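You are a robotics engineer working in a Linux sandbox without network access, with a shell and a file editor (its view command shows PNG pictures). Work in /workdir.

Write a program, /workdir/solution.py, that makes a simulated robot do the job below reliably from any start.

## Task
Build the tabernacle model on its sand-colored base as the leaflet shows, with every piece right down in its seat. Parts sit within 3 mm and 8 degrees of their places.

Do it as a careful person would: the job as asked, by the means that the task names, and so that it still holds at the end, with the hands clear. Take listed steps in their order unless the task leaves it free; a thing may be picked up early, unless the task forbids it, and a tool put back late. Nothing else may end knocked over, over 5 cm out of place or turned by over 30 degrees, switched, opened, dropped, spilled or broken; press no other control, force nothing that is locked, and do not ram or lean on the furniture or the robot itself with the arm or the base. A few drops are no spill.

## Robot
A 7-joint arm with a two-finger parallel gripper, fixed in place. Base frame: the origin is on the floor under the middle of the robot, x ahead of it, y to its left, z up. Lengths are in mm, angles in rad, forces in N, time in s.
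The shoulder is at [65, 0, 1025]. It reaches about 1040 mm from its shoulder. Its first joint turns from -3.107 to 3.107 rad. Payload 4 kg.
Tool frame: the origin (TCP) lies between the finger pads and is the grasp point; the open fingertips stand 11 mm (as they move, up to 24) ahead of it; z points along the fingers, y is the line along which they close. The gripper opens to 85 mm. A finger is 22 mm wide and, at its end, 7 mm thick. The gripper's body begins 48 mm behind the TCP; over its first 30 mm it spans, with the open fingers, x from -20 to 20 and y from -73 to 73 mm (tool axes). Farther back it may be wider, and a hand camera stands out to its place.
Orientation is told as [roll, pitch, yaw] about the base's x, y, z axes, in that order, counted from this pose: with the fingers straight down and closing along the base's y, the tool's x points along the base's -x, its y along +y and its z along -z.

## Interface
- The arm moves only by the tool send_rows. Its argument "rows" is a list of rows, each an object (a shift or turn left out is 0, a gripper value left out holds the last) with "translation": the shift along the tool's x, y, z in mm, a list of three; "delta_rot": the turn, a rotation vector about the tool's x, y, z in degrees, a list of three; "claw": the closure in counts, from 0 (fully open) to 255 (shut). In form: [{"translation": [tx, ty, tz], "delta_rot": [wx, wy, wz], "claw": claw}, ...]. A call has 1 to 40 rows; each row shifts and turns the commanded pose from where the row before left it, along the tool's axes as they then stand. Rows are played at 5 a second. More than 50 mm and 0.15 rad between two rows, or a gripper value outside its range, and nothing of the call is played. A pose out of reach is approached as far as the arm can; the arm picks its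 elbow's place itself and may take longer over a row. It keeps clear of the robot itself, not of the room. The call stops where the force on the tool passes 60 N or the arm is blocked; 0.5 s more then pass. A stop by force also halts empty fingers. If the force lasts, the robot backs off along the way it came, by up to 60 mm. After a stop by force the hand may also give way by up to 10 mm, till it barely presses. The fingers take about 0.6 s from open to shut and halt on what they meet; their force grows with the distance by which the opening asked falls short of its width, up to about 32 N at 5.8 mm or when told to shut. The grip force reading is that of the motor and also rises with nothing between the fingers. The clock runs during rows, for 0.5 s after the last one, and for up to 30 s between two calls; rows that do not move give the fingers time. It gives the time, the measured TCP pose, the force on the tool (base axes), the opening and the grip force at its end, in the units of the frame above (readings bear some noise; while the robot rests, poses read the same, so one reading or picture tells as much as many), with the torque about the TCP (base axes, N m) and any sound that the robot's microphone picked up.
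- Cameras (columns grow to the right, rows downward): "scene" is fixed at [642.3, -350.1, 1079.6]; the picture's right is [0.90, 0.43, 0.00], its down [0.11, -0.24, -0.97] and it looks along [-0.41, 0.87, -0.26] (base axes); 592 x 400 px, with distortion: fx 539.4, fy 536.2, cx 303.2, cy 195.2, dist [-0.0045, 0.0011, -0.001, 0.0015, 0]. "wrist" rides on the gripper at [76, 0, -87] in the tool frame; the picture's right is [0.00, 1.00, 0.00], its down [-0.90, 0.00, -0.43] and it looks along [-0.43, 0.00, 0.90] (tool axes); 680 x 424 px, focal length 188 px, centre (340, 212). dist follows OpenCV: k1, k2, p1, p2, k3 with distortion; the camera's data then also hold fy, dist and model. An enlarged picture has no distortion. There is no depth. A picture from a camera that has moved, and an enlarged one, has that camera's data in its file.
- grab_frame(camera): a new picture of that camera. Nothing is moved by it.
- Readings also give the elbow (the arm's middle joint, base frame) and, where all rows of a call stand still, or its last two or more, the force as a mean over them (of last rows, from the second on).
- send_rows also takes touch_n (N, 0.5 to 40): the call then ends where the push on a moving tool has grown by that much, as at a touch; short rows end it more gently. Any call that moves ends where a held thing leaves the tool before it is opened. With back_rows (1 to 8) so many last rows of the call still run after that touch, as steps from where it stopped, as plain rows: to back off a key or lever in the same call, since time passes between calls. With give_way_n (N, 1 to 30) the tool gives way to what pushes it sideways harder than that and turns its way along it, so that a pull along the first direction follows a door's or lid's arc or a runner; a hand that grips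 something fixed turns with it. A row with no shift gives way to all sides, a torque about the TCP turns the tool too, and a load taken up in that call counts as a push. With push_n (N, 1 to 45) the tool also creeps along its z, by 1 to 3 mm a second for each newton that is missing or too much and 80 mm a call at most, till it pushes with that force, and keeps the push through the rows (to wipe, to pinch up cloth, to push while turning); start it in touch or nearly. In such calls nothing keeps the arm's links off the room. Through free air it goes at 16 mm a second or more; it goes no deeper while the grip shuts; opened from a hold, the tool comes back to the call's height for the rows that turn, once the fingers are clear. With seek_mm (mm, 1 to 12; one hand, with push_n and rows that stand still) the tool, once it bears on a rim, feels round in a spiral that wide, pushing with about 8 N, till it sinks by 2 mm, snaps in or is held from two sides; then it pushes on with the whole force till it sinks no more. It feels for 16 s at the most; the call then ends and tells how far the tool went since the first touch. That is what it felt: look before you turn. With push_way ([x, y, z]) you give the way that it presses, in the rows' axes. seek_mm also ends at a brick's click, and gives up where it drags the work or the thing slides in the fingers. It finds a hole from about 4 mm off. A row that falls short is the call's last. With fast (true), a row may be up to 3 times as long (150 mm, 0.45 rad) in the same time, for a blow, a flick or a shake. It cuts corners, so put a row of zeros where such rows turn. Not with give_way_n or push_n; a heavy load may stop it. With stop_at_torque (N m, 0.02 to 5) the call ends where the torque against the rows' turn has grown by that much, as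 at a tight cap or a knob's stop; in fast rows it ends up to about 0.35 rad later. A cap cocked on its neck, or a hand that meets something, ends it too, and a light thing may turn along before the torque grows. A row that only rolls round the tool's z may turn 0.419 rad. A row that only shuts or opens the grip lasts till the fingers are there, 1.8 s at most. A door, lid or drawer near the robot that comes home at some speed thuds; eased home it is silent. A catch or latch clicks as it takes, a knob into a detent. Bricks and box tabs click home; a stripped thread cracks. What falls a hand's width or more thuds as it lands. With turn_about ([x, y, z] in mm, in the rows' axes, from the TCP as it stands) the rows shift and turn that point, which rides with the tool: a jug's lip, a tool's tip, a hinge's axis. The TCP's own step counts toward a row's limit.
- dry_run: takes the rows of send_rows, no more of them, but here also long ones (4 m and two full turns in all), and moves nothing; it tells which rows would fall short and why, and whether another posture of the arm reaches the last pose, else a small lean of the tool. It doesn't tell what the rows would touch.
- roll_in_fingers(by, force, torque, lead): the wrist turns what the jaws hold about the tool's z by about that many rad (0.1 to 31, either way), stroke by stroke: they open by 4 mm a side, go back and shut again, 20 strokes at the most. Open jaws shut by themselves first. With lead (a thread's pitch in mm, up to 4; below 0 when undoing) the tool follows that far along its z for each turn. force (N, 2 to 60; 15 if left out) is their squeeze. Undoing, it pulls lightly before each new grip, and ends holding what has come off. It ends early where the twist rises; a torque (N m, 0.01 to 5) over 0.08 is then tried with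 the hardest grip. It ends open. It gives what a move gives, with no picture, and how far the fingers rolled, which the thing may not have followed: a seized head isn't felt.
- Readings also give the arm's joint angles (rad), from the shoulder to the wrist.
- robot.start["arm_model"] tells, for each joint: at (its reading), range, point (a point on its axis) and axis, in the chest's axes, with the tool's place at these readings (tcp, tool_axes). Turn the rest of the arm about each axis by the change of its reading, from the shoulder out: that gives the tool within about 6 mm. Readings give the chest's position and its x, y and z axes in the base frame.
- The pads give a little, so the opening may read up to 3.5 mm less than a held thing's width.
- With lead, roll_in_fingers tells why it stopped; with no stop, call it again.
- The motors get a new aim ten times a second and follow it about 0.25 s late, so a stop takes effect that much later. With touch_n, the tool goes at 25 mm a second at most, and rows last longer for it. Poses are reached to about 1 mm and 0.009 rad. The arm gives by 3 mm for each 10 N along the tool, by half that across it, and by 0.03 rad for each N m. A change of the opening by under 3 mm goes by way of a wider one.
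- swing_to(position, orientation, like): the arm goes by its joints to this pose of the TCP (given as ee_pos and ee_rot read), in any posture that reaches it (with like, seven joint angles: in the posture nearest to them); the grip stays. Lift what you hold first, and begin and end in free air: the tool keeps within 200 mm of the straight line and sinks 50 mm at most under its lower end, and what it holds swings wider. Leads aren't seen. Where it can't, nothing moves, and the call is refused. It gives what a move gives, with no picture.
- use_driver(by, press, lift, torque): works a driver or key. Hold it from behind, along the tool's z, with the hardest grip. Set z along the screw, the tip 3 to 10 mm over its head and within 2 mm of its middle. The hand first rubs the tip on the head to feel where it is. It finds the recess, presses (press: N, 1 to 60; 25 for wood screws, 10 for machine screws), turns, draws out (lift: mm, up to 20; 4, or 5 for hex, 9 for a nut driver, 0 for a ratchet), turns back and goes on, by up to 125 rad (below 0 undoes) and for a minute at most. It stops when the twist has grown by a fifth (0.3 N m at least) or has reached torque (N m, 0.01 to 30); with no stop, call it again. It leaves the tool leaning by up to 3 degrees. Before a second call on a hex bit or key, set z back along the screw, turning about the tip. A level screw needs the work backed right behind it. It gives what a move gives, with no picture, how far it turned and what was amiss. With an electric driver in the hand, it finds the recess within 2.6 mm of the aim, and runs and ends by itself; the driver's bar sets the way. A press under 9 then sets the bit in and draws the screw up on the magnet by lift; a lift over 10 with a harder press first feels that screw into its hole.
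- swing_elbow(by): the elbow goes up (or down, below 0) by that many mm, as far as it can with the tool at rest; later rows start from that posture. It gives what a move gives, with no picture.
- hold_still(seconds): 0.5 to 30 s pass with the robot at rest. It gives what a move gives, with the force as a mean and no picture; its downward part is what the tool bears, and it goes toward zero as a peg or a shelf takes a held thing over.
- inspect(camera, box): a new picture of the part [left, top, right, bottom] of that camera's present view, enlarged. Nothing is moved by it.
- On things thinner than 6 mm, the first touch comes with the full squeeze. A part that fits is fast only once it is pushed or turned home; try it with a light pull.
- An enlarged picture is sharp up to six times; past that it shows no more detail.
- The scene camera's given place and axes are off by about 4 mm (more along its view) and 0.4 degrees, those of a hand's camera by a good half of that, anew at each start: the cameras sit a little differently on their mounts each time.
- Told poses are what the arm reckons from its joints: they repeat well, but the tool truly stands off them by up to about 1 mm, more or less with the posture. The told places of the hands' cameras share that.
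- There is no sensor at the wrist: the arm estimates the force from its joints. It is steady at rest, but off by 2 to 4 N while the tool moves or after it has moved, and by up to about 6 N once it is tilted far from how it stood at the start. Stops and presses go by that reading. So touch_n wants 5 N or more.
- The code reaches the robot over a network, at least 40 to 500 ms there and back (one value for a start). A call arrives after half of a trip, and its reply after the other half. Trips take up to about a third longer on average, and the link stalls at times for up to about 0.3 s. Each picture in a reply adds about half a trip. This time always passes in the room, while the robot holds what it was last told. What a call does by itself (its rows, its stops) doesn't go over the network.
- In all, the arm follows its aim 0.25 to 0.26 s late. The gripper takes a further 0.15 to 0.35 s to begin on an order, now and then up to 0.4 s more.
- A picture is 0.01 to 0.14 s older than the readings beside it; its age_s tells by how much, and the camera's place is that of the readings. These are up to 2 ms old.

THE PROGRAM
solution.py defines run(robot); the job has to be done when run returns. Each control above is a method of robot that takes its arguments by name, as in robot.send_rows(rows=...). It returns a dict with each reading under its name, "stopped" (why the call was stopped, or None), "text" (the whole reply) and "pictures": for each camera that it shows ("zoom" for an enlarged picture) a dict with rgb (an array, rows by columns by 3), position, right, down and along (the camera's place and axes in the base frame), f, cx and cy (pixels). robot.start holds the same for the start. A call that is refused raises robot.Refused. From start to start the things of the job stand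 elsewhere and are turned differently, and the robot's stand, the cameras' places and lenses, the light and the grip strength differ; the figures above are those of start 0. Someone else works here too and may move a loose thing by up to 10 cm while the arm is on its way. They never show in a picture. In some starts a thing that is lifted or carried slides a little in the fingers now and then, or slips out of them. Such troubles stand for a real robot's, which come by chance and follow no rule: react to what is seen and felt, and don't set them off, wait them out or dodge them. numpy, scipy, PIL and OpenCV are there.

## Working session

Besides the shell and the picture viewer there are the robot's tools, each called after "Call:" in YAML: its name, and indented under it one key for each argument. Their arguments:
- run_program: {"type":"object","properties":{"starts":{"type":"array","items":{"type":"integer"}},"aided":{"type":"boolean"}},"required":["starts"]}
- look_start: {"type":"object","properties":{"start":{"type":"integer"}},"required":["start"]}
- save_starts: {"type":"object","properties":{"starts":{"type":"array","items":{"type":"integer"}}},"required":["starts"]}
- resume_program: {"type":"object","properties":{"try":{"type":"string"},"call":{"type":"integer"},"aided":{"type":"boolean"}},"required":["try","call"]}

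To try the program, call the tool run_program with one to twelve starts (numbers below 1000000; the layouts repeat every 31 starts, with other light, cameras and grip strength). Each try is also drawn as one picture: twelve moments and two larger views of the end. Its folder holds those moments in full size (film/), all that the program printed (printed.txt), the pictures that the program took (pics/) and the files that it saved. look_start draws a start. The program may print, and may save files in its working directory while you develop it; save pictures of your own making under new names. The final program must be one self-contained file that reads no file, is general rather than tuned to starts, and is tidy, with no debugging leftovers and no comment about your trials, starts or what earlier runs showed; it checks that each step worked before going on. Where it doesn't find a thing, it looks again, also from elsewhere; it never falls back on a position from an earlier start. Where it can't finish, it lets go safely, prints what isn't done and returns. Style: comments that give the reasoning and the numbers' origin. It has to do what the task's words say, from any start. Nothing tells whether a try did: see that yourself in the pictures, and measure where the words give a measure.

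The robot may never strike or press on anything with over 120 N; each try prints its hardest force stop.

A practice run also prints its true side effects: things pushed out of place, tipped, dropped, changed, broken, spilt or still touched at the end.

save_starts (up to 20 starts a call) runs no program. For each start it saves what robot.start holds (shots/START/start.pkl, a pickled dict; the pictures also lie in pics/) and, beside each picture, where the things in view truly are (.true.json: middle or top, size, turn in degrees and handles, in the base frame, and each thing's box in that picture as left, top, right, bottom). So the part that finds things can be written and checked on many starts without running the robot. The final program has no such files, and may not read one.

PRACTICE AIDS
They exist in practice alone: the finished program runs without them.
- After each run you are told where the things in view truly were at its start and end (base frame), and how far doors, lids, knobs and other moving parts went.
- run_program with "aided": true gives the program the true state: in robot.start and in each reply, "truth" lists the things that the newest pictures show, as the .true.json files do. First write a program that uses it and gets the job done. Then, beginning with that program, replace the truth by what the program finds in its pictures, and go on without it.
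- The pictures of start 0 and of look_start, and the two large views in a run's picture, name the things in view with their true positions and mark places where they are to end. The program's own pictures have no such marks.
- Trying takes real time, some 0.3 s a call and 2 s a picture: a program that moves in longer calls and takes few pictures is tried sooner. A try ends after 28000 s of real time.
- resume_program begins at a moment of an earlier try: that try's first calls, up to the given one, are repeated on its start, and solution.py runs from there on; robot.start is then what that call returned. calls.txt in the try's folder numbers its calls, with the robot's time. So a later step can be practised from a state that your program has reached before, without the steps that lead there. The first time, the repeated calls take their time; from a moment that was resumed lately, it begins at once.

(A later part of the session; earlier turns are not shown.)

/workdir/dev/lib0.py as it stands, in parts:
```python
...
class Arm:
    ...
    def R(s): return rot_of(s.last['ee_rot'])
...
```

View /tmp/m.png

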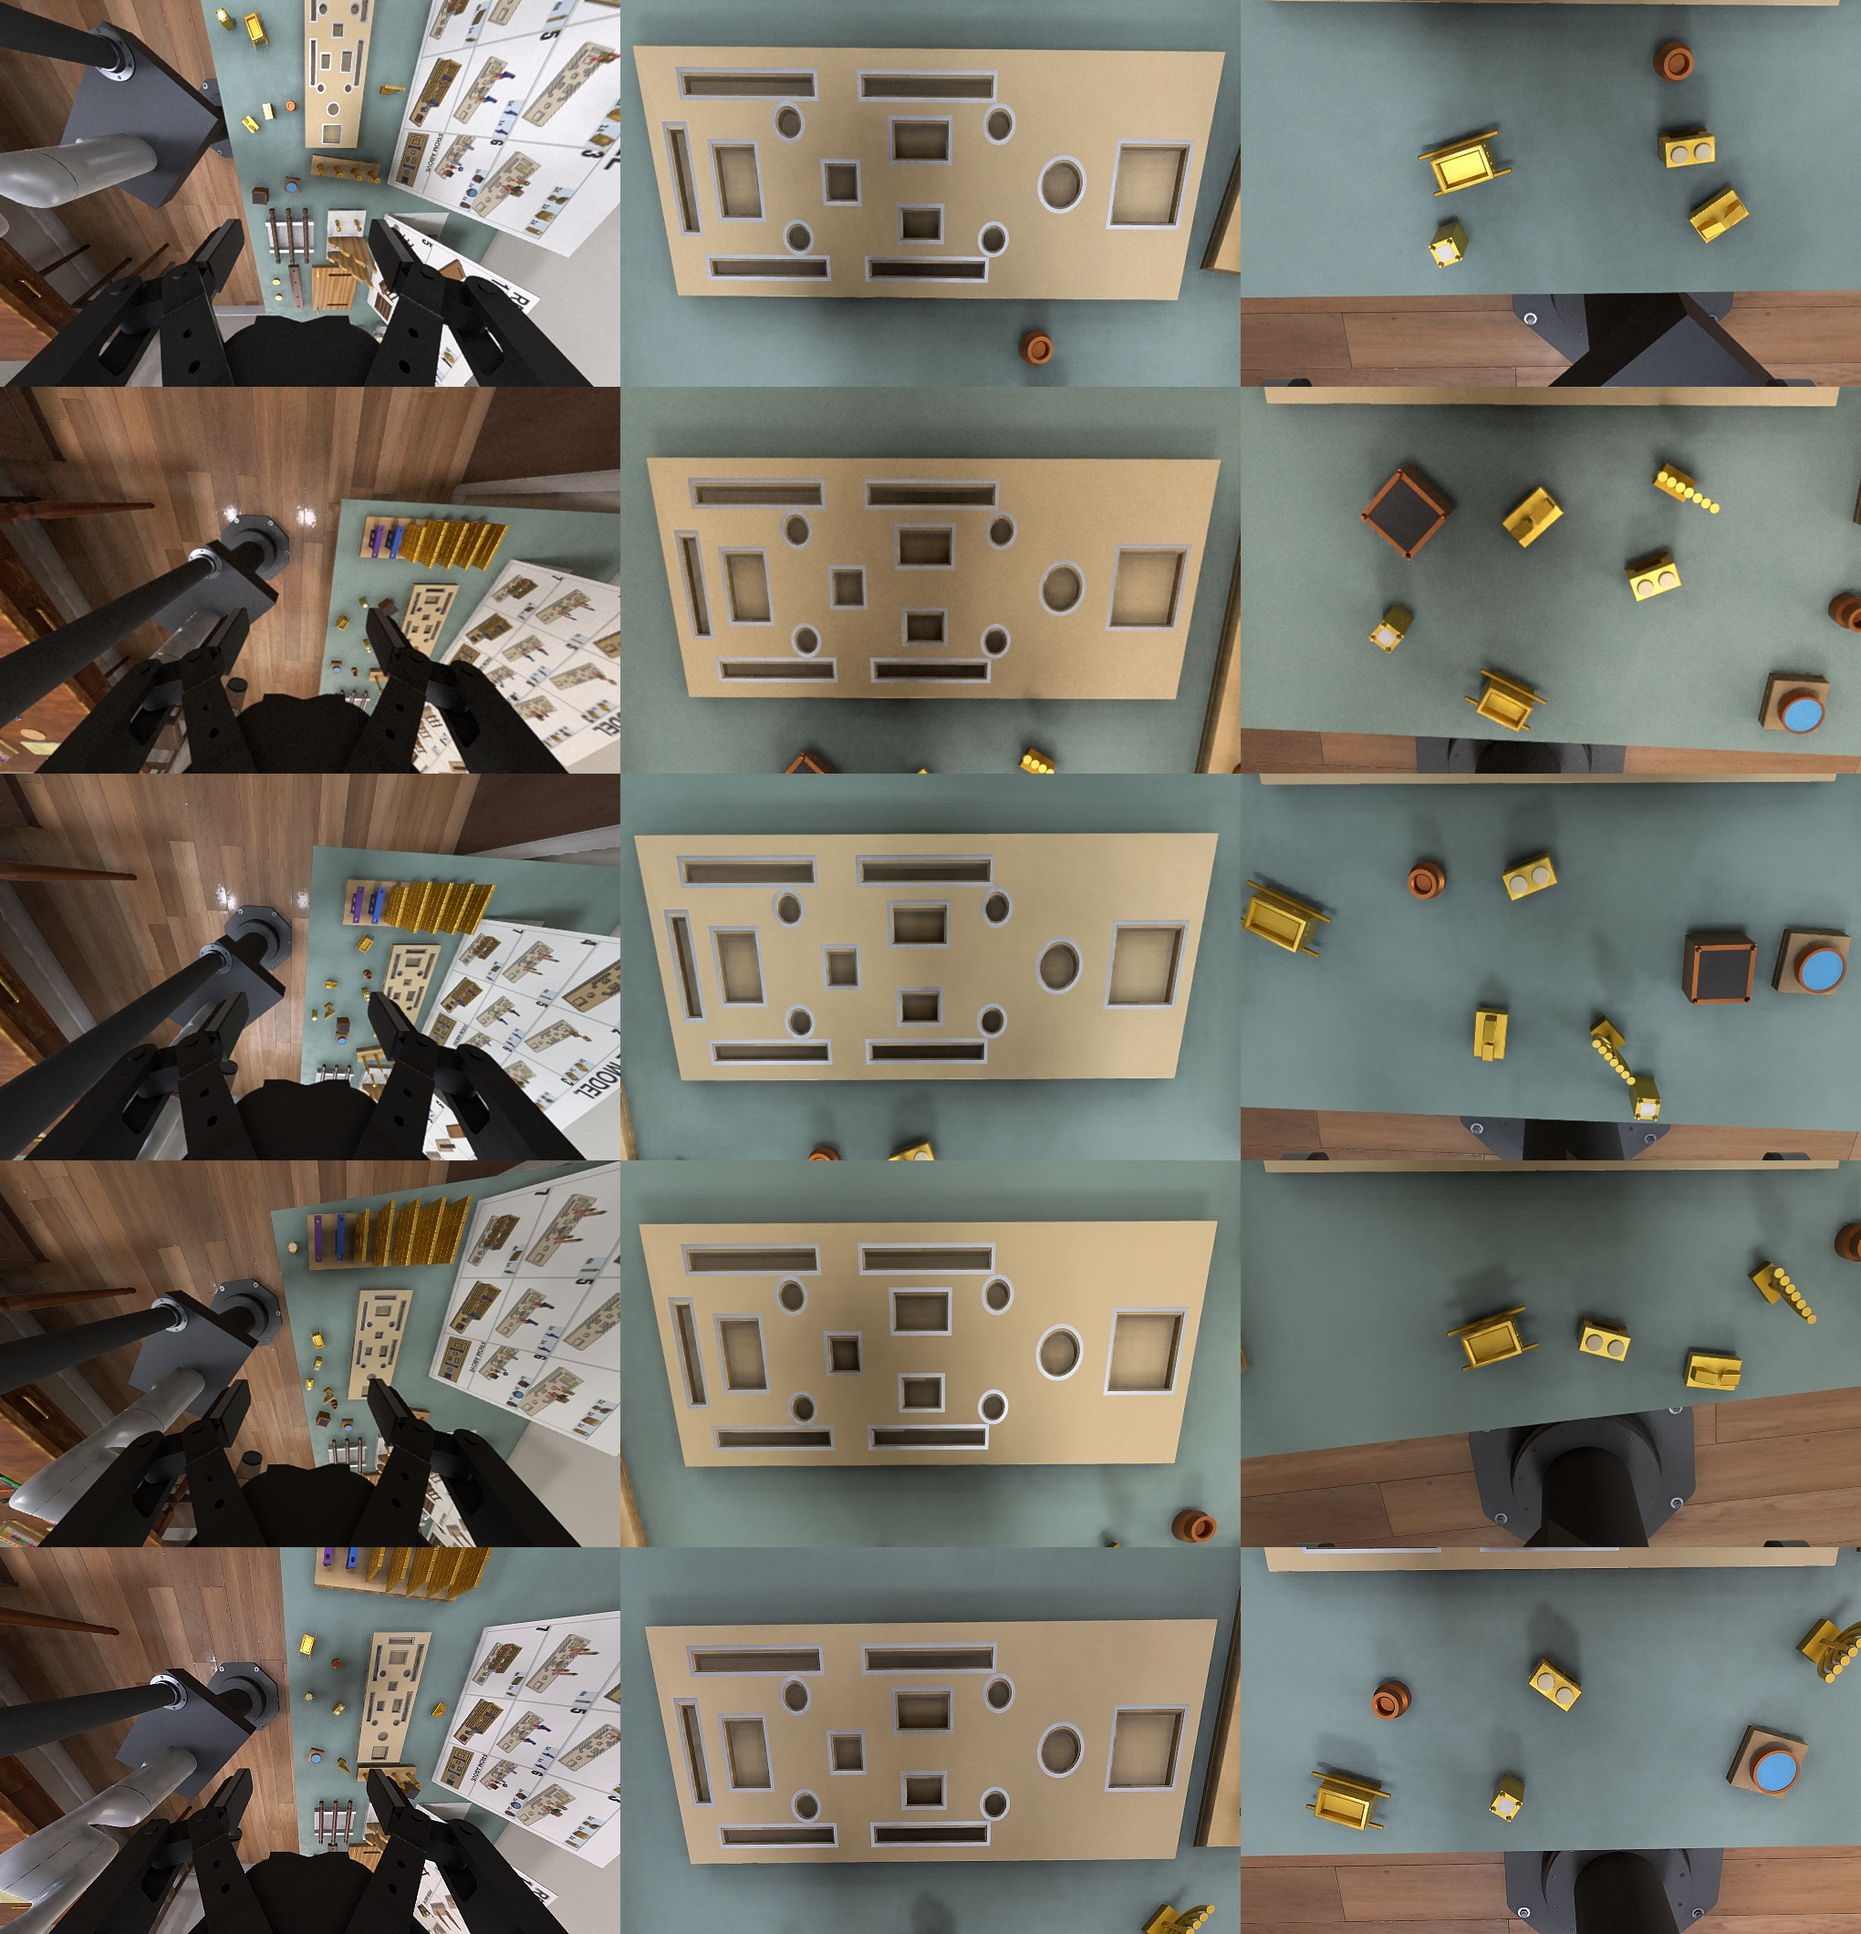

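```bash
cd /workdir; ls runs/008_start5 runs/008_start5/pics | head -30; cat runs/008_start5/pics/$(ls runs/008_start5/pics | grep json | sed -n 4p); echo; head -12 runs/008_start5/calls.txt | cut -c1-200; python3 -c "
import pickle,numpy as np
s=pickle.load(open('shots/5/start.pkl','rb'))
print(s.keys()); print(s['arm_model']); print({k:v for k,v in s['pictures']['scene'].items() if k!='rgb'}); print({k:v for k,v in s['pictures']['wrist'].items() if k!='rgb'})
for i in range(20):
    s=pickle.load(open(f'shots/{i}/start.pkl','rb')); print(i,s['ee_pos'],s['ee_rot'],s['chest position'],np.round(s['joint angles'],2),s['pictures']['scene']['position'])
"
```

```text
runs/008_start5:
calls.txt
film
film.png
log.pkl
pics
printed.txt
solution.py

runs/008_start5/pics:
000_scene.json
000_scene.png
000_wrist.json
000_wrist.png
002_zoom.json
002_zoom.png
005_zoom.json
005_zoom.png
007_zoom.json
007_zoom.png
008_zoom.json
008_zoom.png
009_zoom.json
009_zoom.png
011_zoom.json
011_zoom.png
012_zoom.json
012_zoom.png
013_zoom.json
013_zoom.png
{"position": [389.3, 345.1, 997.0], "right": [0.7458, 0.6663, -0.0016], "down": [0.6023, -0.6731, 0.4292], "along": [0.2849, -0.321, -0.9033], "f": 375.5, "cx": 274.0, "cy": 322.0, "age_s": 0.029}
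1 2.5 s send_rows
2 2.7 s inspect
3 6.3 s send_rows
4 6.5 s inspect
5 10.6 s send_rows
6 10.8 s inspect
7 11.2 s inspect
8 11.5 s inspect
9 11.9 s inspect
10 12.2 s inspect
11 12.5 s inspect
12 12.9 s inspect
dict_keys(['stopped', 'text', 'time', 'ee_pos', 'ee_rot', 'force', 'ft_torque', 'gripper_width', 'grasp_force', 'joint angles', 'elbow', 'chest position', 'chest axes', 'pictures', 'arm_model'])
{'at': [1.53659, 0.35448, 0.00628, 1.42838, 0.00052, 1.36031, 1.61164], 'range': [[-3.05433, 3.05433], [-2.19911, 2.19911], [-3.05433, 3.05433], [0.03491, 2.53073], [-3.05433, 3.05433], [-2.04204, 2.04204], [-3.05433, 3.05433]], 'point': [[60.0, 0.0, -128.4], [65.4, -0.2, 0.0], [74.2, 72.6, 197.3], [70.4, 145.8, 394.6], [72.3, 349.7, 350.7], [76.3, 453.2, 328.4], [76.6, 452.9, 160.9]], 'axis': [[0.0, 0.0, 1.0], [-0.9994, 0.0343, 0.0], [-0.0119, -0.347, -0.9378], [-0.9992, 0.0402, -0.0022], [-0.0398, -0.9768, 0.2106], [-0.9992, 0.0401, -0.0027], [-0.0026, 0.0017, 1.0]], 'slides': [False, False, False, False, False, False, False], 'tcp': [77.0, 452.6, 18.9], 'tool_axes': [[-1.0, -0.0007, -0.0026], [-0.0007, 1.0, -0.0017], [0.0026, -0.0017, -1.0]]}
{'position': array([ 830.5, -370.1, 1247.9]), 'right': array([0.8186, 0.5743, 0.    ]), 'down': array([ 0.2515, -0.3585, -0.899 ]), 'along': array([-0.5163,  0.7359, -0.438 ]), 'f': 528.9, 'cx': 303.2, 'cy': 195.2, 'fy': 525.7, 'dist': array([-0.0045,  0.0011, -0.001 ,  0.0015,  0.    ]), 'model': 'radial', 'age_s': 0.086}
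{'position': array([   1.6,  453.1, 1129.9]), 'right': array([-5.0e-04,  1.0e+00, -1.4e-03]), 'down': array([0.901 , 0.0011, 0.4339]), 'along': array([ 0.4339, -0.0011, -0.901 ]), 'f': 187.8, 'cx': 340.0, 'cy': 212.0, 'age_s': 0.036}
0 [-62.8, 448.3, 982.3] [0.0, 0.0, 0.0] [0.0, -0.1, 1025.0] [ 1.65  0.44 -0.28  1.52  0.13  1.2   1.19] [ 642.3 -350.1 1079.6]
1 [156.5, 432.0, 993.0] [0.0, 0.0, 0.0] [-0.0, 0.0, 1024.9] [ 1.33  0.37 -0.02  1.58  0.01  1.2   1.79] [ 713.  -320.1 1226.5]
2 [327.2, 295.2, 1050.8] [0.0, 0.0, 0.0] [-0.0, -0.0, 1024.8] [ 0.76  0.23 -0.09  1.58  0.02  1.33  2.29] [-593.1  511.4 1250.9]
3 [-31.9, 440.0, 1025.9] [0.0, 0.0, 0.0] [0.1, -0.0, 1025.0] [ 1.61  0.37 -0.24  1.48  0.09  1.3   1.28] [ 736.2 -642.4 1354.8]
4 [498.3, -218.9, 999.3] [-0.002, 0.0, 0.003] [-0.1, 0.0, 1024.7] [-0.09  0.5   0.6   1.42 -0.28  1.31 -2.43] [ 310.2 -743.2 1177.8]
5 [77.1, 452.6, 1043.5] [-0.002, -0.003, 0.0] [0.0, -0.1, 1024.7] [1.54 0.35 0.01 1.43 0.   1.36 1.61] [ 830.5 -370.1 1247.9]
6 [168.8, 427.4, 1037.0] [0.002, 0.002, 0.0] [-0.0, 0.0, 1024.9] [ 1.33  0.33  0.02  1.49 -0.01  1.32  1.83] [ 627.9 -241.4 1219.6]
7 [74.9, 491.9, 984.6] [0.0, 0.0, 0.0] [0.2, 0.1, 1024.8] [ 1.54  0.48  0.    1.42 -0.    1.24  1.6 ] [ 582.1 -381.4 1160.1]
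8 [354.2, 249.0, 1079.8] [0.0, 0.0, 0.0] [-0.2, -0.0, 1025.0] [ 0.52  0.19 -0.22  1.54  0.04  1.41  2.4 ] [-457.7  862.6 1095.4]
9 [33.2, 458.3, 1053.0] [0.002, -0.002, 0.002] [-0.1, 0.1, 1024.7] [ 1.68  0.36  0.08  1.39 -0.03  1.39  1.54] [-376.3  877.3 1128.3]
10 [154.5, 433.2, 1017.2] [0.0, 0.0, 0.0] [-0.1, 0.1, 1024.8] [ 1.31  0.35 -0.07  1.52  0.02  1.27  1.77] [ 989.  -196.5 1148.9]
11 [325.9, 324.5, 1015.4] [0.0, 0.0, 0.0] [0.0, 0.1, 1024.9] [ 0.85  0.3  -0.04  1.61  0.01  1.24  2.25] [ 579.7 -335.4 1047.1]
12 [258.6, 382.4, 1061.9] [0.0, 0.0, -0.002] [-0.1, -0.1, 1024.9] [ 1.08  0.29 -0.01  1.46  0.    1.39  2.05] [ 874.1 -328.3 1084.6]
13 [199.5, 414.0, 1075.6] [0.0, 0.0, 0.0] [-0.0, 0.1, 1024.9] [ 1.24  0.3  -0.    1.4   0.    1.44  1.9 ] [ 829.9 -372.8 1241.5]
14 [210.7, 408.4, 1089.5] [0.0, 0.0, -0.002] [0.1, 0.2, 1024.8] [ 1.22  0.3   0.01  1.37 -0.    1.48  1.93] [ 561.9 -456.5 1114.2]
15 [338.4, 321.5, 1074.9] [0.0, 0.0, 0.0] [-0.1, -0.1, 1024.8] [ 0.84  0.28 -0.03  1.44  0.01  1.43  2.28] [ 735.2 -318.9 1255.7]
16 [54.2, 456.8, 1005.1] [0.0, 0.0, 0.0] [0.1, 0.0, 1024.8] [ 1.55  0.39 -0.04  1.51  0.02  1.25  1.55] [ 896.6 -344.3 1095.9]
17 [200.8, 413.5, 1039.9] [0.0, 0.0, 0.0] [0.0, -0.1, 1024.9] [ 1.25  0.32  0.01  1.49 -0.    1.33  1.91] [ 456.1 -348.9 1275.3]
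18 [487.7, 238.1, 1064.5] [-0.001, 0.003, 0.0] [-0.1, 0.1, 1024.9] [ 0.22  0.48 -0.49  1.22  0.22  1.49  2.46] [ 698.8 -297.8 1063.4]
19 [481.6, 259.2, 1056.5] [-0.002, 0.0, 0.0] [-0.1, 0.0, 1024.9] [ 0.35  0.48 -0.34  1.23  0.16  1.46  2.47] [ 358.  -390.4 1223.4]
```

```bash
mkdir -p /workdir/src; cd /workdir; cat > src/a_geometry.py <<'E'
"""Builds the tabernacle model: finds the base and the pieces with the hand camera and seats them in the leaflet's order.

Lengths are in mm. A pose is a 4 x 4 matrix. Every piece is described by convex solids; the same description serves
to recognise it, to measure its pose (on the table, in the fingers, in its seat) and to keep the hand clear of it.
"""
import itertools
from dataclasses import dataclass, field

import cv2
import numpy as np
from scipy.spatial import ConvexHull
from scipy.spatial.transform import Rotation

X, Y, Z = np.eye(3)
rad = np.radians
norm = np.linalg.norm


# ---------------------------------------------------------------------------------------------------------- poses

def pose(place=(0, 0, 0), turn=(0, 0, 0)):
    """The pose at this place, turned by a rotation vector or a rotation matrix."""
    T = np.eye(4)
    turn = np.asarray(turn, float)
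    T[:3, :3] = turn if turn.ndim == 2 else cv2.Rodrigues(turn)[0]
    T[:3, 3] = place
    return T


def inverse(T):
    return pose(-T[:3, :3].T @ T[:3, 3], T[:3, :3].T)


def apply(T, points):
    return np.asarray(points, float) @ T[:3, :3].T + T[:3, 3]


def shifted(T, by):
    return pose(by) @ T


def turned_about(point, turn):
    return pose(point, turn) @ pose(-np.asarray(point, float))


def turn_between(A, B):
    """The rotation vector from pose A to pose B, in A's axes."""
    return Rotation.from_matrix(A[:3, :3].T @ B[:3, :3]).as_rotvec()


def heading(T):
    return np.arctan2(T[1, 0], T[0, 0])


def wrapped(angle):
    return (angle + np.pi) % (2 * np.pi) - np.pi


def unit(v):
    return v / np.maximum(norm(v, axis=-1, keepdims=True), 1e-9)


# --------------------------------------------------------------------------------------------------------- shapes

class Solid:
    """The convex hull of some points, with its faces and with sample points along its edges."""

    def __init__(self, points, colour=None, spacing=1.5):
        self.colour = colour
        hull = ConvexHull(points)
        self.corners = hull.points[hull.vertices]
        self.planes = np.unique(hull.equations.round(5) + 0.0, axis=0)
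        edges = []
        for i, (face, neighbours) in enumerate(zip(hull.simplices, hull.neighbors)):
            for k, j in enumerate(neighbours):
                n1, n2 = hull.equations[i, :3], hull.equations[j, :3]
                if j > i and n1 @ n2 < 0.9999:
                    a, b = hull.points[np.delete(face, k)]
                    count = max(1, round(norm(b - a) / spacing))
                    edges += [(a + (b - a) * (s + 0.5) / count, unit(b - a), n1, n2) for s in range(count)]
        self.edges = np.array(edges)

    def depth(self, points):
        """How far points lie outside the solid; below zero inside."""
        return (points @ self.planes[:, :3].T + self.planes[:, 3]).max(axis=1)

    def hides(self, points, eye):
        """Which lines of sight from the points to the eye pass through the solid."""
        out = points @ self.planes[:, :3].T + self.planes[:, 3] + 0.02
        rate = (self.planes[:, :3] @ eye + self.planes[:, 3] + 0.02) - out
        with np.errstate(divide='ignore', invalid='ignore'):
            cut = -out / rate
        enters = np.where(rate < 0, cut, 0).max(axis=1)
        leaves = np.where(rate >= 0, cut, 1).min(axis=1)
        return np.maximum(enters, 0) < np.minimum(leaves, 1)


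def span(s):
    return (-s / 2, s / 2) if np.isscalar(s) else s


def box(x, y, z, colour=None, spacing=1.5):
    """Each extent is a (from, to) pair, or a size centred on zero."""
    return Solid(list(itertools.product(span(x), span(y), span(z))), colour, spacing)


def lathe(profile, colour=None, at=(0, 0)):
    """A solid of revolution about the vertical through `at`, from (diameter, height) pairs."""
    sides = 24 if max(profile)[0] > 8 else 12
    angles = np.arange(sides) * 2 * np.pi / sides
    grow = 1 / np.cos(np.pi / sides) ** 0.7      # so that the polygon's mean radius is the circle's
    return Solid([(at[0] + grow * d / 2 * np.cos(a), at[1] + grow * d / 2 * np.sin(a), z)
                  for d, z in profile for a in angles], colour)


def outline(shape, at, z, spacing=2.0):
    """Edge samples of a flat rectangle (two sizes) or circle (a diameter), running anticlockwise."""
    if np.isscalar(shape):
        angles = np.linspace(0, 2 * np.pi, max(10, round(np.pi * shape / spacing)), endpoint=False)
        points = [(shape / 2 * np.array([np.cos(a), np.sin(a), 0]), (-np.sin(a), np.cos(a), 0)) for a in angles]
    else:
        corners = np.array([(1, 1, 0), (-1, 1, 0), (-1, -1, 0), (1, -1, 0)]) * (*shape, 0) / 2
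        points = []
        for a, b in zip(corners, np.roll(corners, -1, axis=0)):
            count = max(2, round(norm(b - a) / spacing))
            points += [(a + (b - a) * (s + 1) / (count + 1), unit(b - a)) for s in range(count)]
    return np.array([(p + (*at, z), t, Z, Z) for p, t in points])


class Shape:
    """Solids, and flat marks on their tops (painted fields, mouths of holes)."""

    def __init__(self, solids, marks=(), only_marks=False):
        self.solids = solids
        edges = list(marks)
        for solid in [] if only_marks else solids:
            free = np.ones(len(solid.edges), bool)
            for other in solids:
                if other is not solid:
                    free &= other.depth(solid.edges[:, 0]) > 0.05
            edges.append(solid.edges[free])
        self.points, self.tangents, self.n1, self.n2 = np.concatenate(edges).transpose(1, 0, 2)
        bend = (self.n1 * self.n2).sum(axis=1)
        self.sharp = (bend < 0.6) | (bend > 0.9999)     # facets of round things show only on their outline
        self.corners = np.concatenate([s.corners for s in solids])
        self.low, self.high = self.corners.min(axis=0), self.corners.max(axis=0)
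        self.middle = (self.low + self.high) / 2
        self.radius = norm(self.corners - self.middle, axis=1).max()

    def hides(self, points, eye):
        hidden = np.zeros(len(points), bool)
        ray = unit(points - eye)
        near = norm(np.cross(self.middle - eye, ray), axis=1) < self.radius
        if near.any():
            hidden[near] = np.any([s.hides(points[near], eye) for s in self.solids], axis=0)
        return hidden

    def edges_seen_from(self, eye):
        sight = unit(eye - self.points)
        f1, f2 = (self.n1 * sight).sum(axis=1), (self.n2 * sight).sum(axis=1)
        index = np.flatnonzero(((f1 > 0) != (f2 > 0)) | ((f1 > 0) & self.sharp))
        return index[~self.hides(self.points[index], eye)]

E
cat > dev/basefit.py <<'E'
import sys,pickle; sys.path.insert(0,'/workdir/src')
from a_geometry import *
from scipy.optimize import least_squares
np.set_printoptions(suppress=True,precision=2,linewidth=160)
seats=[['short',-149,0,(15,58)],['chest',-115,0,(30,42)],['p1',-82,29,20],['p2',-82,-29,20],['p3',41,29,20],['p4',41,-29,20],['inc',-53,0,(24,24)],['table',-4.5,21,(38,24)],['lamp',-4.5,-20,(30,22)],
['w1',-103,46,(80,15)],['w2',-103,-46,(80,15)],['w3',-.5,46,(80,15)],['w4',-.5,-46,(80,15)],['laver',81,0,30],['bronze',134,0,(46,46)]]
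def model():
    E=[outline((330,125),(0,0),0,3)]+[outline(s[3],s[1:3],0,1.5) for s in seats]
    ids=np.concatenate([[i-1]*len(e) for i,e in enumerate(E)]); E=np.concatenate(E)
    return E[:,0],E[:,1],ids
def pix(p,C,P):
    d=apply(C,P); return np.stack([p['cx']-.5+p['f']*d[:,0]/d[:,2],p['cy']-.5+p['f']*d[:,1]/d[:,2]],1)
def meas(p,C,P,T,ids,reach):
    uv=pix(p,C,P); o=np.cross(T,Z)
    t=unit(pix(p,C,P+.1*T)-uv); n=np.stack([t[:,1],-t[:,0]],1); sc=((pix(p,C,P+.1*o)-uv)*n).sum(1)*10; n*=np.sign(sc)[:,None]; sc=abs(sc)
    s=np.arange(-reach-1,reach+1.01,.5)
    q=(uv[:,None]+s[None,:,None]*n[:,None]).astype(np.float32)
    pr=cv2.remap(p['ch'],q[...,0],q[...,1],cv2.INTER_CUBIC,borderValue=np.nan)
    g=(pr[:,2:]-pr[:,:-2])*np.where(ids<0,-1,1)[:,None]; s=s[1:-1]
    g=np.nan_to_num(g); k=np.clip(g.argmax(1),1,len(s)-2); i=np.arange(len(k))
    a,b,c=g[i,k-1],g[i,k],g[i,k+1]; off=s[k]+.5*np.clip(.5*(a-c)/np.minimum(a-2*b+c,-1e-9),-1,1)
    return uv+off[:,None]*n,n,(b>.02)&(np.isfinite(pr).all(1)),off/sc
views=[]
for s in (2,5,7,9,14,17):
    l=pickle.load(open(f'runs/008_start{s}/log.pkl','rb'))
    b=[t for t in l[0]['truth'] if t['name']=='tabernacle base'][0]
    B=pose(np.array(b['centre'])+[0,0,9],Z*rad(b['yaw']))
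    for e in l:
        if e['tag'][:3]=='cal':
            p=e['pic']; im=cv2.GaussianBlur(p['rgb'].astype(np.float32),(0,0),.8); p['ch']=(im[...,0]-im[...,2])/(im[...,0]+im[...,2]+10)
            T=pose(p['position'],np.stack([p['right'],p['down'],p['along']],1))
            views.append([s,e['tag'],p,inverse(T)@B,T,B])
P,T,ids=model()
for v in views:
    p=v[2]
    # coarse shift
    gx=cv2.GaussianBlur(cv2.Sobel(p['ch'],-1,1,0),(0,0),1.5); gy=cv2.GaussianBlur(cv2.Sobel(p['ch'],-1,0,1),(0,0),1.5)
    uv=pix(p,v[3],P); n=unit(pix(p,v[3],P+.1*np.cross(T,Z))-uv)*np.where(ids<0,-1,1)[:,None]
    best=(-1,)
    for du in range(-24,25,2):
        for dv in range(-24,25,2):
            q=np.round(uv+[du,dv]).astype(int); ok=(q[:,0]>=0)&(q[:,0]<680)&(q[:,1]>=0)&(q[:,1]<424); q=q[ok]
            sc=(gx[q[:,1],q[:,0]]*n[ok,0]+gy[q[:,1],q[:,0]]*n[ok,1]).sum()
            if sc>best[0]: best=(sc,du,dv)
    v[3]=pose((0,0,0),(-best[2]/p['f'],best[1]/p['f'],0))@v[3]
for it,reach in enumerate((7,5,4,3,3,2,2,2,2,2,2,2)):
    P,T,ids=model(); acc=[]
    for v in views:
        p=v[2]; q,n,ok,d=meas(p,v[3],P,T,ids,reach)
        w=np.where(ids<0,2,1)
        r=least_squares(lambda x:(((pix(p,v[3]@pose(x[:3],x[3:]/200),P)-q)*n).sum(1)*w)[ok],np.zeros(6),loss='cauchy',f_scale=.5*reach/2)
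        v[3]=v[3]@pose(r.x[:3],r.x[3:]/200); q,n,ok,d=meas(p,v[3],P,T,ids,reach); acc.append(np.where(ok,d,np.nan))
    d=np.nanmedian(acc,0); o=np.cross(T,Z)
    if it<2: continue
    for i,s in enumerate(seats):
        m=(ids==i)&np.isfinite(d)
        A=np.c_[o[m,:2],np.ones(m.sum())/2] if np.isscalar(s[3]) else np.c_[o[m,:2],abs(o[m,:2])/2]
        x=least_squares(lambda x:A@x-d[m],np.zeros(A.shape[1]),loss='cauchy',f_scale=.1).x
        s[1]+=x[0]; s[2]+=x[1]; s[3]=s[3]+x[2] if np.isscalar(s[3]) else tuple(np.array(s[3])+x[2:])
    print(it,np.nanmedian(abs(np.array(acc))),[round(np.nanmedian(d[(ids<0)&(o@a>.9)]),2) for a in (X,-X,Y,-Y)])
for s in seats: print(s[0],np.array(s[1:3]),np.array(s[3]))
# mount
for s in (2,5,7,9,14,17):
    vs=[v for v in views if v[0]==s]; Q=np.array([(x,y,0) for x in (-150,0,150) for y in (-50,50)])
    def res(x,v): return apply(inverse(v[4]@pose(x[:3],x[3:6]/200))@v[5]@pose(x[6:9],x[9:]/200),Q)-apply(v[3],Q)
    r=least_squares(lambda x:np.r_[np.concatenate([res(x,v).ravel() for v in vs]),x[:6]*.05,x[9:11]*.5],np.zeros(12))
    print(s,'mount',r.x[:3],np.degrees(r.x[3:6]/200),'base',r.x[6:9],np.degrees(r.x[9:]/200),'res',[np.round(res(r.x,v).mean(0),1).tolist() for v in vs])
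E
python3 dev/basefit.py 2>&1 | grep -v -i warn
```

```text
  d=np.nanmedian(acc,0); o=np.cross(T,Z)
2 0.24919251372972548 [np.float64(-0.02), np.float64(0.01), np.float64(0.08), np.float64(0.43)]
3 0.1107397881012578 [np.float64(-0.07), np.float64(-0.04), np.float64(0.04), np.float64(0.38)]
4 0.10878637844544073 [np.float64(-0.12), np.float64(-0.07), np.float64(0.03), np.float64(0.34)]
5 0.10350549179569662 [np.float64(-0.14), np.float64(-0.09), np.float64(0.03), np.float64(0.32)]
6 0.10337907730257642 [np.float64(-0.16), np.float64(-0.11), np.float64(0.03), np.float64(0.31)]
7 0.10281999844417758 [np.float64(-0.18), np.float64(-0.12), np.float64(0.03), np.float64(0.28)]
8 0.10265064013861888 [np.float64(-0.18), np.float64(-0.13), np.float64(0.03), np.float64(0.27)]
9 0.10189702379812422 [np.float64(-0.2), np.float64(-0.16), np.float64(0.02), np.float64(0.25)]
10 0.10181398435165037 [np.float64(-0.21), np.float64(-0.18), np.float64(0.03), np.float64(0.23)]
11 0.1015930087237646 [np.float64(-0.21), np.float64(-0.2), np.float64(0.02), np.float64(0.21)]
short [-148.23    0.19] [14.43 57.  ]
chest [-115.68    0.17] [29.64 41.24]
p1 [-81.62  29.11] 19.4056109097077
p2 [-81.79 -28.7 ] 19.734074695469683
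p3 [40.94 29.08] 19.547683767983056
p4 [ 41.03 -28.64] 20.004011130257883
inc [-52.8   0.2] [23.74 23.68]
table [-4.88 21.13] [37.65 23.6 ]
lamp [ -4.87 -20.71] [30.05 21.99]
w1 [-102.54   46.03] [79.39 14.25]
w2 [-102.77  -45.69] [79.88 14.78]
w3 [-0.92 45.96] [79.35 14.55]
w4 [ -0.84 -45.64] [80.14 15.2 ]
laver [80.81  0.24] 29.627653057410033
bronze [133.64   0.22] [45.59 45.42]
2 mount [ 1.74  1.45 -6.29] [-0.81  0.08  0.37] base [ 0.53 -2.2   9.66] [ 0.35  0.26 -0.74] res [[-2.6, 1.1, 3.0], [-0.9, 2.3, 1.7], [2.5, 1.3, 3.0], [1.0, -4.5, -8.6], [0.0, -0.1, 0.9]]
5 mount [-0.54  1.28 -0.63] [ 0.1   0.39 -0.68] base [ 0.26 -1.27 -0.34] [ 0.42 -0.25  0.94] res [[-0.2, -0.2, -0.1], [-0.2, -0.1, 0.3], [-0.3, 0.0, 0.7], [0.0, 0.1, -0.3], [0.7, 0.2, -0.6]]
7 mount [ 2.86 -0.34 -2.01] [ 0.2  -0.38 -0.18] base [-0.21 -1.    0.18] [ 0.57 -0.12 -0.42] res [[0.0, 0.0, 0.2], [0.0, -0.4, 0.3], [0.0, -0.0, 0.2], [-0.0, 0.3, -0.3], [-0.1, 0.1, -0.4]]
9 mount [1.01 1.91 1.03] [ 0.15 -0.    0.2 ] base [-0.68 -0.03 -0.44] [ 0.48 -0.    0.02] res [[-0.0, -0.2, 0.2], [0.1, -0.0, 0.2], [-0.1, 0.0, 0.2], [-0.0, 0.1, -0.3], [0.1, 0.1, -0.3]]
14 mount [ 0.71  0.69 -1.47] [-0.08  0.11  0.3 ] base [ 0.15 -0.16  0.03] [ 0.48 -0.07  0.16] res [[0.0, 0.2, 0.1], [0.0, -0.1, 0.1], [0.1, -0.1, 0.4], [0.0, -0.1, -0.0], [-0.2, 0.1, -0.5]]
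17 mount [ 2.75  2.43 13.12] [ 1.35 -0.31  0.75] base [  4.08   0.17 -14.78] [ 1.01 -0.06 -0.51] res [[-1.3, -1.9, -1.3], [0.5, -4.3, -0.1], [-2.6, 1.6, 0.5], [1.5, 4.4, 2.6], [1.9, 0.2, -1.8]]
```

```bash
cd /workdir; python3 -c "
import pickle,numpy as np
for r in ('006','007'):
  l=pickle.load(open(f'runs/{r}_start2/log.pkl','rb'))
  print([(i,e['tag'],round(e['pic']['f'])) for i,e in enumerate(l)])
import glob
acc=[]
for f in glob.glob('runs/008*/log.pkl'):
  for e in pickle.load(open(f,'rb')):
    p=e['pic']
    if e['tag'][:3]=='cal': acc.append(np.r_[e['R'].T@(p['position']-e['p']), e['R'].T@p['right'],e['R'].T@p['down'],e['R'].T@p['along']])
print(np.mean(acc,0).round(4),np.std(acc,0).round(4))
"; ls runs/007_start2/pics | tail -12
```

```text
[(0, 'chest inhand', 468), (1, 'chest 15 0', 3253), (2, 'chest 15 -90', 3253), (3, 'chest 50 -45', 3253), (4, 'incense inhand', 468), (5, 'incense 15 0', 3253), (6, 'incense 15 -90', 3253), (7, 'incense 50 -45', 3253), (8, 'cover inhand', 469), (9, 'cover 15 0', 3253), (10, 'cover 15 -90', 3253), (11, 'cover 50 -45', 3253), (12, 'table inhand', 469), (13, 'table 15 0', 3253), (14, 'table 15 -90', 3253), (15, 'table 50 -45', 3253), (16, 'stand inhand', 469), (17, 'stand 15 0', 3253), (18, 'stand 15 -90', 3253), (19, 'stand 50 -45', 3253), (20, 'basin inhand', 469), (21, 'basin 15 0', 3253), (22, 'basin 15 -90', 3253), (23, 'basin 50 -45', 3253), (24, 'bronze inhand', 468), (25, 'bronze 15 0', 3253), (26, 'bronze 15 -90', 3253), (27, 'bronze 50 -45', 3253), (28, 'lamp inhand', 469), (29, 'lamp 15 0', 1891), (30, 'lamp 15 -90', 1891), (31, 'lamp 50 -45', 1891), (32, 'pillar inhand', 468), (33, 'pillar 15 0', 1891), (34, 'pillar 15 -90', 1891), (35, 'pillar 50 -45', 1891), (36, 'veil inhand', 468), (37, 'veil 15 0', 1891), (38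, 'veil 15 -90', 1891), (39, 'veil 50 -45', 1891), (40, 'short inhand', 468), (41, 'short 15 0', 1891), (42, 'short 15 -90', 1891), (43, 'short 50 -45', 1891), (44, 'wall inhand', 468), (45, 'wall 15 0', 1891), (46, 'wall 15 -90', 1891), (47, 'wall 50 -45', 1891)]
[(0, 'pillar inhand', 376), (1, 'pillar 15 0', 1891), (2, 'pillar 15 -90', 1891), (3, 'pillar 60 -45', 1891), (4, 'veil inhand', 376), (5, 'veil 15 0', 1891), (6, 'veil 15 -90', 1891), (7, 'veil 60 -45', 1891), (8, 'veil slot', 376), (9, 'short inhand', 376), (10, 'short 15 0', 1891), (11, 'short 15 -90', 1891), (12, 'short 60 -45', 1891), (13, 'short slot', 376)]
[ 7.57862e+01 -2.32000e-02 -8.64497e+01  2.00000e-04  1.00000e+00
  3.00000e-04 -9.02800e-01  3.00000e-04 -4.30000e-01 -4.30000e-01
 -2.00000e-04  9.02800e-01] [0.3664 0.3662 0.1997 0.0014 0.     0.0009 0.0004 0.0015 0.0009 0.0009
 0.0009 0.0004]
071_zoom.json
071_zoom.png
085_zoom.json
085_zoom.png
088_zoom.json
088_zoom.png
090_zoom.json
090_zoom.png
093_zoom.json
093_zoom.png
096_zoom.json
096_zoom.png
```

```bash
cd /workdir; cat > /tmp/a.py <<'E'
import pickle,numpy as np,cv2,json
from scipy.spatial.transform import Rotation as Rot
acc=[]
for i in range(20):
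    s=pickle.load(open(f'shots/{i}/start.pkl','rb')); p=s['pictures']['wrist']; R=Rot.from_euler('xyz',s['ee_rot']).as_matrix()@np.diag([-1,1,-1])
    acc.append(np.r_[R.T@(p['position']-s['ee_pos']),R.T@p['right'],R.T@p['down'],R.T@p['along']])
np.set_printoptions(suppress=True)
print(np.mean(acc,0).round(4),np.std(acc,0).round(4))
l=pickle.load(open('runs/006_start2/log.pkl','rb')); m=pickle.load(open('runs/007_start2/log.pkl','rb'))
ims=[l[i]['pic']['rgb'] for i in range(0,32,4)]+[m[i]['pic']['rgb'] for i in (0,4,9)]+[cv2.imread('runs/007_start2/pics/096_zoom.png')[...,::-1]]
ims=[i[:,100:580] for i in ims]
cv2.imwrite('/tmp/m.png',np.vstack([np.hstack(ims[k:k+4]) for k in (0,4,8)])[...,::-1])
E
python3 /tmp/a.py
```

```text
[ 75.6602   0.1159 -86.5199   0.0003   1.      -0.0001  -0.9027   0.0002
  -0.4303  -0.4303   0.0002   0.9027] [0.3434 0.4879 0.1429 0.0012 0.     0.0008 0.0003 0.0011 0.0007 0.0007
 0.0009 0.0003]
```

View /tmp/m.png

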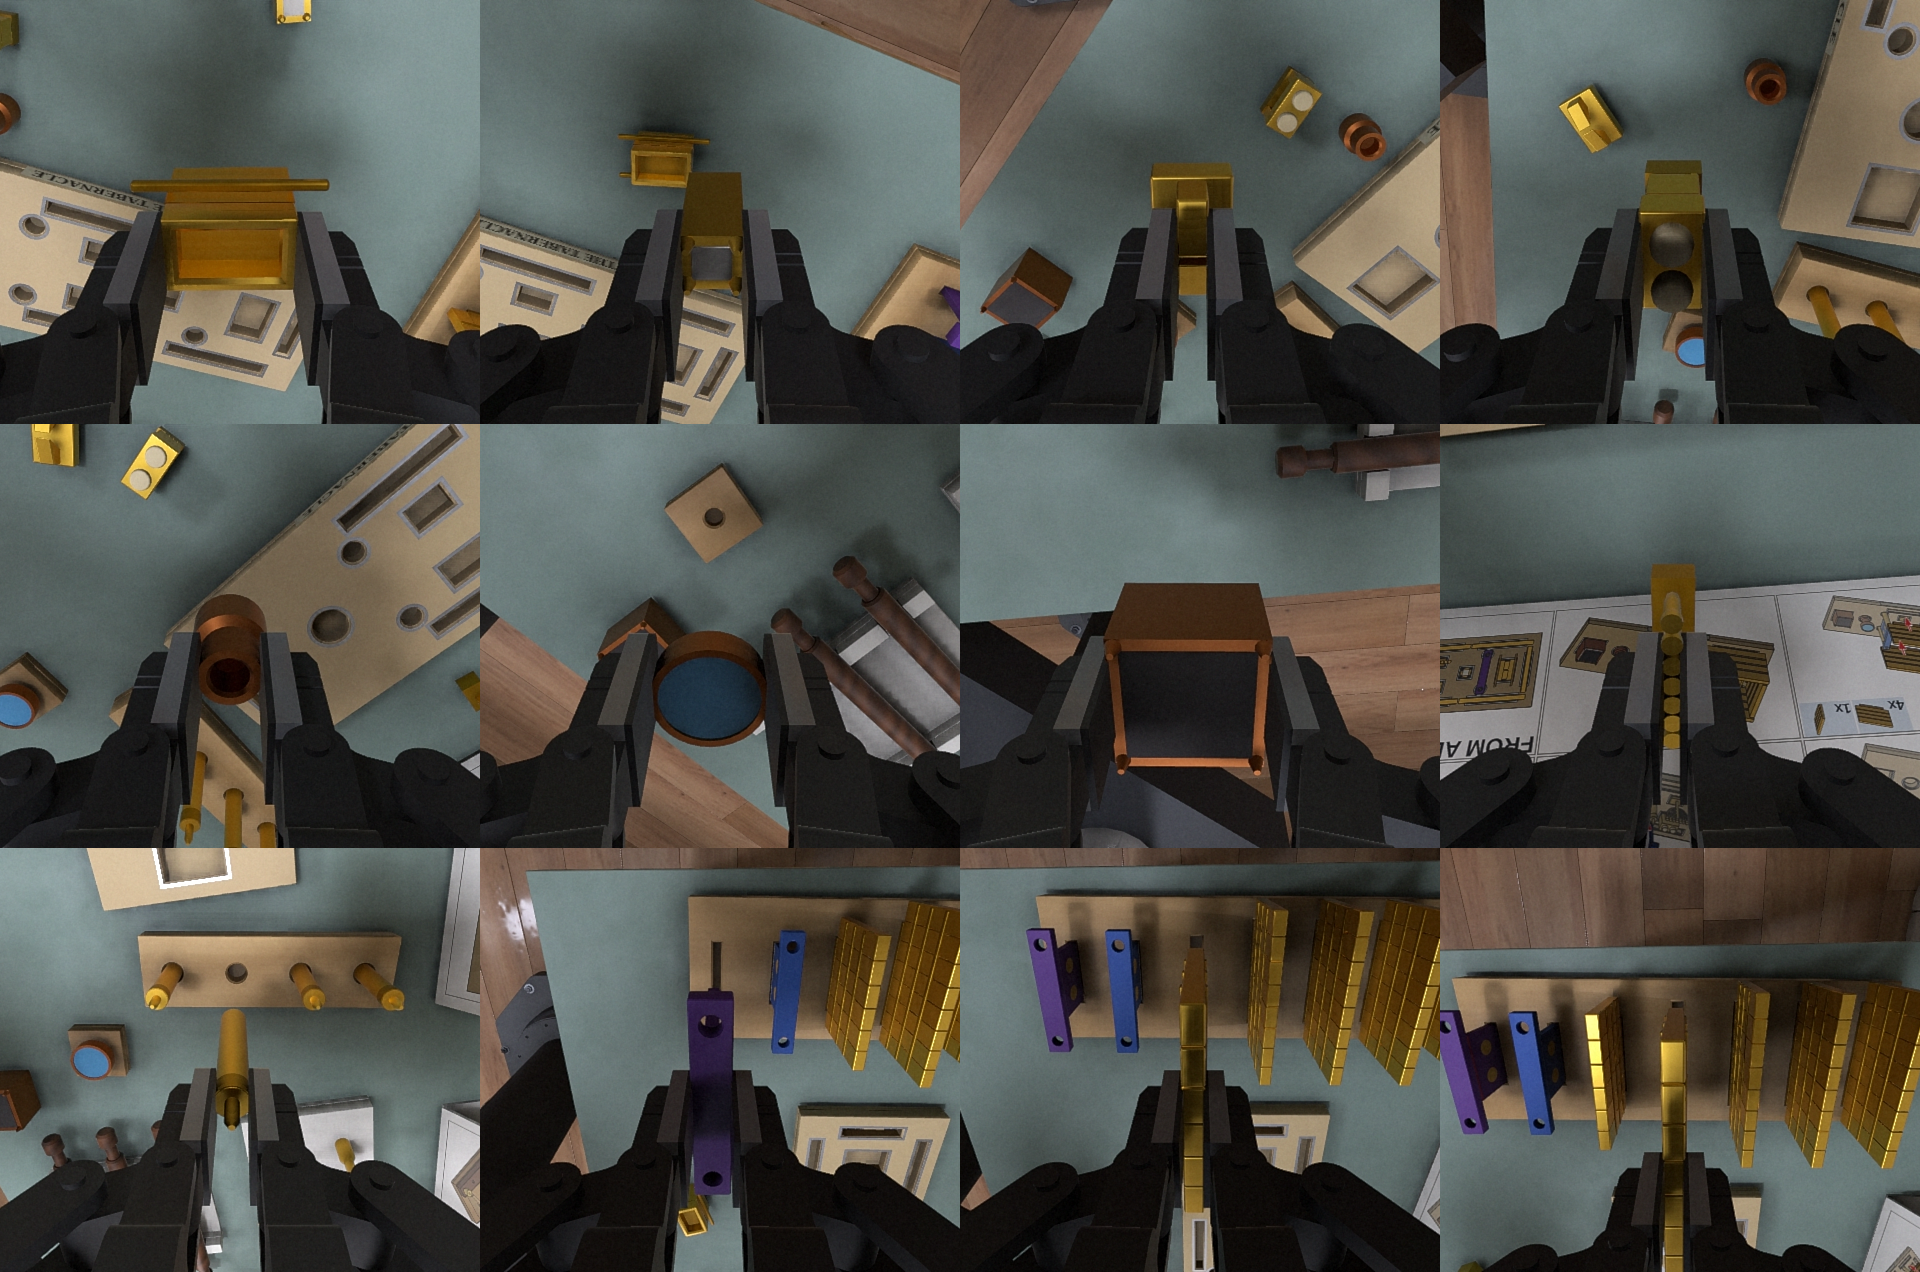

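```bash
cd /workdir; cat > /tmp/a.py <<'E'
import pickle,numpy as np,cv2,json
np.set_printoptions(suppress=True,precision=2,linewidth=150)
for s in (5,9):
  for e in pickle.load(open(f'runs/008_start{s}/log.pkl','rb')):
    p=e['pic']
    if e['tag']!='tile': print(s,e['tag'],e['R'].T@(p['position']-e['p']), 1000*(e['R'].T@p['right']-[0,1,0]),1000*(e['R'].T@p['along']-[-.43,0,.9028]))
E
python3 /tmp/a.py; python3 -c "
import pickle
print(pickle.load(open('/workdir/shots/5/start.pkl','rb'))['text'][:1500])"
```

```text
5 first [ 75.41   0.51 -86.3 ] [-0.69 -0.02 -1.  ] [-0.14  0.63  0.01]
5 cal0 [ 75.57   0.5  -86.35] [-0.64  0.09 -1.4 ] [-1.    1.03 -0.36]
5 wide [ 76.42  -0.03 -86.35] [-0.22 -0.01 -0.5 ] [0.56 0.36 0.26]
5 cal1 [ 76.42  -0.03 -86.35] [-0.22 -0.01 -0.5 ] [0.56 0.36 0.26]
5 cal2 [ 75.76  -0.62 -86.25] [-0.52 -0.02  1.6 ] [ 0.31 -1.72  0.24]
5 cal3 [ 76.12  -0.03 -86.25] [-0.74 -0.04 -0.7 ] [1.39 0.33 0.78]
5 open [ 76.12  -0.03 -86.25] [-0.74 -0.04 -0.7 ] [1.47 0.39 0.78]
5 cal4 [ 75.88  -0.12 -86.01] [0.69 0.05 0.61] [ 1.58 -0.25  0.73]
5 w30 [ 75.86   0.21 -86.16] [-0.63  0.04 -0.29] [0.43 0.09 0.25]
5 w8 [ 76.24   0.08 -86.3 ] [-1.33  0.01 -0.5 ] [ 1.33 -0.15  0.71]
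9 first [ 75.51   0.19 -86.45] [ 1.96 -0.02 -1.1 ] [0.32 1.94 0.24]
9 cal0 [ 75.51   0.46 -86.5 ] [ 2.38  0.06 -0.19] [-0.79  1.18 -0.42]
9 wide [ 75.89   0.07 -86.46] [2.56 0.06 0.38] [1.15 0.7  0.6 ]
9 cal1 [ 75.81   0.14 -86.46] [2.56 0.06 0.38] [1.22 0.64 0.6 ]
9 cal2 [ 75.9    0.16 -86.4 ] [1.75 0.07 0.51] [-0.48  0.19 -0.21]
9 cal3 [ 75.88   0.47 -86.35] [2.76 0.01 1.41] [ 0.15 -0.02  0.15]
9 open [ 75.88   0.47 -86.35] [2.76 0.01 1.31] [ 0.15 -0.02  0.05]
9 cal4 [ 75.89   0.42 -86.37] [ 1.72 -0.04  1.36] [ 0.12 -0.42  0.1 ]
9 w30 [ 75.98   0.19 -86.28] [2.27 0.04 0.7 ] [-0.28  0.34 -0.14]
9 w8 [ 76.03   0.23 -86.46] [ 2.62 -0.02 -0.41] [0.43 1.45 0.17]
time: 0.0
ee_pos: [77.1, 452.6, 1043.5]
ee_rot: [-0.002, -0.003, 0.0]
force: [0.0, 0.0, 0.0]
ft_torque: [0.0, 0.0, 0.0]
gripper_width: 85.3
grasp_force: 0.1
joint angles: [1.536, 0.354, 0.007, 1.428, 0.0, 1.36, 1.611]
elbow: [70.1, 145.9, 1419.0]
chest position: [0.0, -0.1, 1024.7]
chest axes: [[1.0, 0.0, 0.0], [0.0, 1.0, 0.0], [0.0, 0.0, 1.0]]
```

```bash
cd /workdir; cat > /tmp/a.py <<'E'
import pickle,numpy as np,cv2,json
np.set_printoptions(suppress=True,precision=3,linewidth=150)
ims=[]
for s in range(20):
    st=pickle.load(open(f'shots/{s}/start.pkl','rb'))
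    out=[]
    for c in ('wrist','scene'):
        im=st['pictures'][c]['rgb'].astype(np.float32); im=cv2.GaussianBlur(im,(0,0),1)
        m=(im[...,1]>im[...,0]*1.05)&(im[...,1]>60)&(im[...,2]<im[...,1]*1.15)
        t=np.median(im[m],0); out+= [m.sum(),t.round(),np.log(t/t[1])[[0,2]]]
    print(s,*out)
# chroma plots
W=np.zeros((800,1600,3),np.uint8)
def plot(im,ox):
    im=cv2.GaussianBlur(im.astype(np.float32),(0,0),1).reshape(-1,3); im=im[im.max(1)>45]
    l=np.log(im+6); a=l[:,0]-l[:,1]; b=l[:,1]-l[:,2]
    u=(ox+300+a*500).astype(int).clip(ox,ox+799); v=(600-b*250).astype(int).clip(0,799); W[v,u]=im
l=pickle.load(open('runs/006_start2/log.pkl','rb')); m=pickle.load(open('runs/007_start2/log.pkl','rb'))
for i in (0,4,8,12,16,20): plot(l[i]['pic']['rgb'],0)
for i in (0,4): plot(m[i]['pic']['rgb'],0)
l=pickle.load(open('runs/008_start7/log.pkl','rb'))
for i in (3,5,7,8): plot(l[i]['pic']['rgb'],800)
for ox in (0,800):
  for a in np.arange(-.4,1.01,.2): cv2.line(W,(int(ox+300+a*500),0),(int(ox+300+a*500),799),(70,70,70)); cv2.putText(W,'%.1f'%a,(int(ox+300+a*500),790),0,.5,(255,255,255))
for b in np.arange(-.6,2.4,.2): cv2.line(W,(0,int(600-b*250)),(1599,int(600-b*250)),(70,70,70)); cv2.putText(W,'%.1f'%b,(0,int(600-b*250)),0,.5,(255,255,255))
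cv2.imwrite('/tmp/m.png',W[...,::-1])
E
python3 /tmp/a.py
```

```text
0 39762 [ 98. 116. 121.] [-0.172  0.037] 30764 [102. 116. 113.] [-0.125 -0.03 ]
1 24299 [109. 124. 117.] [-0.132 -0.059] 38770 [126. 148. 147.] [-0.156 -0.004]
2 65392 [119. 136. 134.] [-0.136 -0.014] 43710 [101. 110. 106.] [-0.093 -0.041]
3 13051 [124. 138. 131.] [-0.106 -0.053] 25238 [100. 111. 105.] [-0.107 -0.056]
4 104685 [ 97. 107. 101.] [-0.102 -0.065] 35531 [107. 115. 107.] [-0.07  -0.073]
5 26468 [ 98. 116. 117.] [-0.173  0.009] 36418 [128. 148. 149.] [-0.146  0.002]
6 33829 [116. 125. 115.] [-0.075 -0.083] 37116 [111. 123. 119.] [-0.101 -0.036]
7 13932 [122. 134. 124.] [-0.092 -0.075] 37409 [126. 144. 136.] [-0.138 -0.057]
8 53042 [112. 128. 127.] [-0.133 -0.011] 14077 [112. 123. 118.] [-0.093 -0.042]
9 22601 [110. 127. 123.] [-0.146 -0.027] 31633 [105. 116. 112.] [-0.096 -0.034]
10 23552 [109. 123. 116.] [-0.125 -0.058] 40543 [107. 123. 118.] [-0.139 -0.044]
11 12017 [122. 129. 118.] [-0.053 -0.088] 28413 [105. 118. 111.] [-0.116 -0.063]
12 46547 [114. 129. 119.] [-0.121 -0.084] 31647 [117. 132. 122.] [-0.12  -0.077]
13 28864 [136. 152. 139.] [-0.107 -0.084] 36826 [111. 123. 113.] [-0.104 -0.079]
14 21786 [110. 123. 116.] [-0.12  -0.066] 34846 [ 99. 115. 112.] [-0.153 -0.031]
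15 37202 [135. 149. 137.] [-0.104 -0.088] 44420 [120. 133. 121.] [-0.101 -0.099]
16 12815 [112. 127. 118.] [-0.12 -0.07] 27545 [118. 130. 118.] [-0.098 -0.096]
17 41840 [113. 128. 127.] [-0.122 -0.005] 35381 [ 92. 107. 104.] [-0.144 -0.024]
18 55419 [114. 129. 123.] [-0.12  -0.047] 29235 [105. 116. 110.] [-0.095 -0.055]
19 59680 [104. 119. 117.] [-0.143 -0.019] 38389 [106. 122. 118.] [-0.141 -0.026]
```

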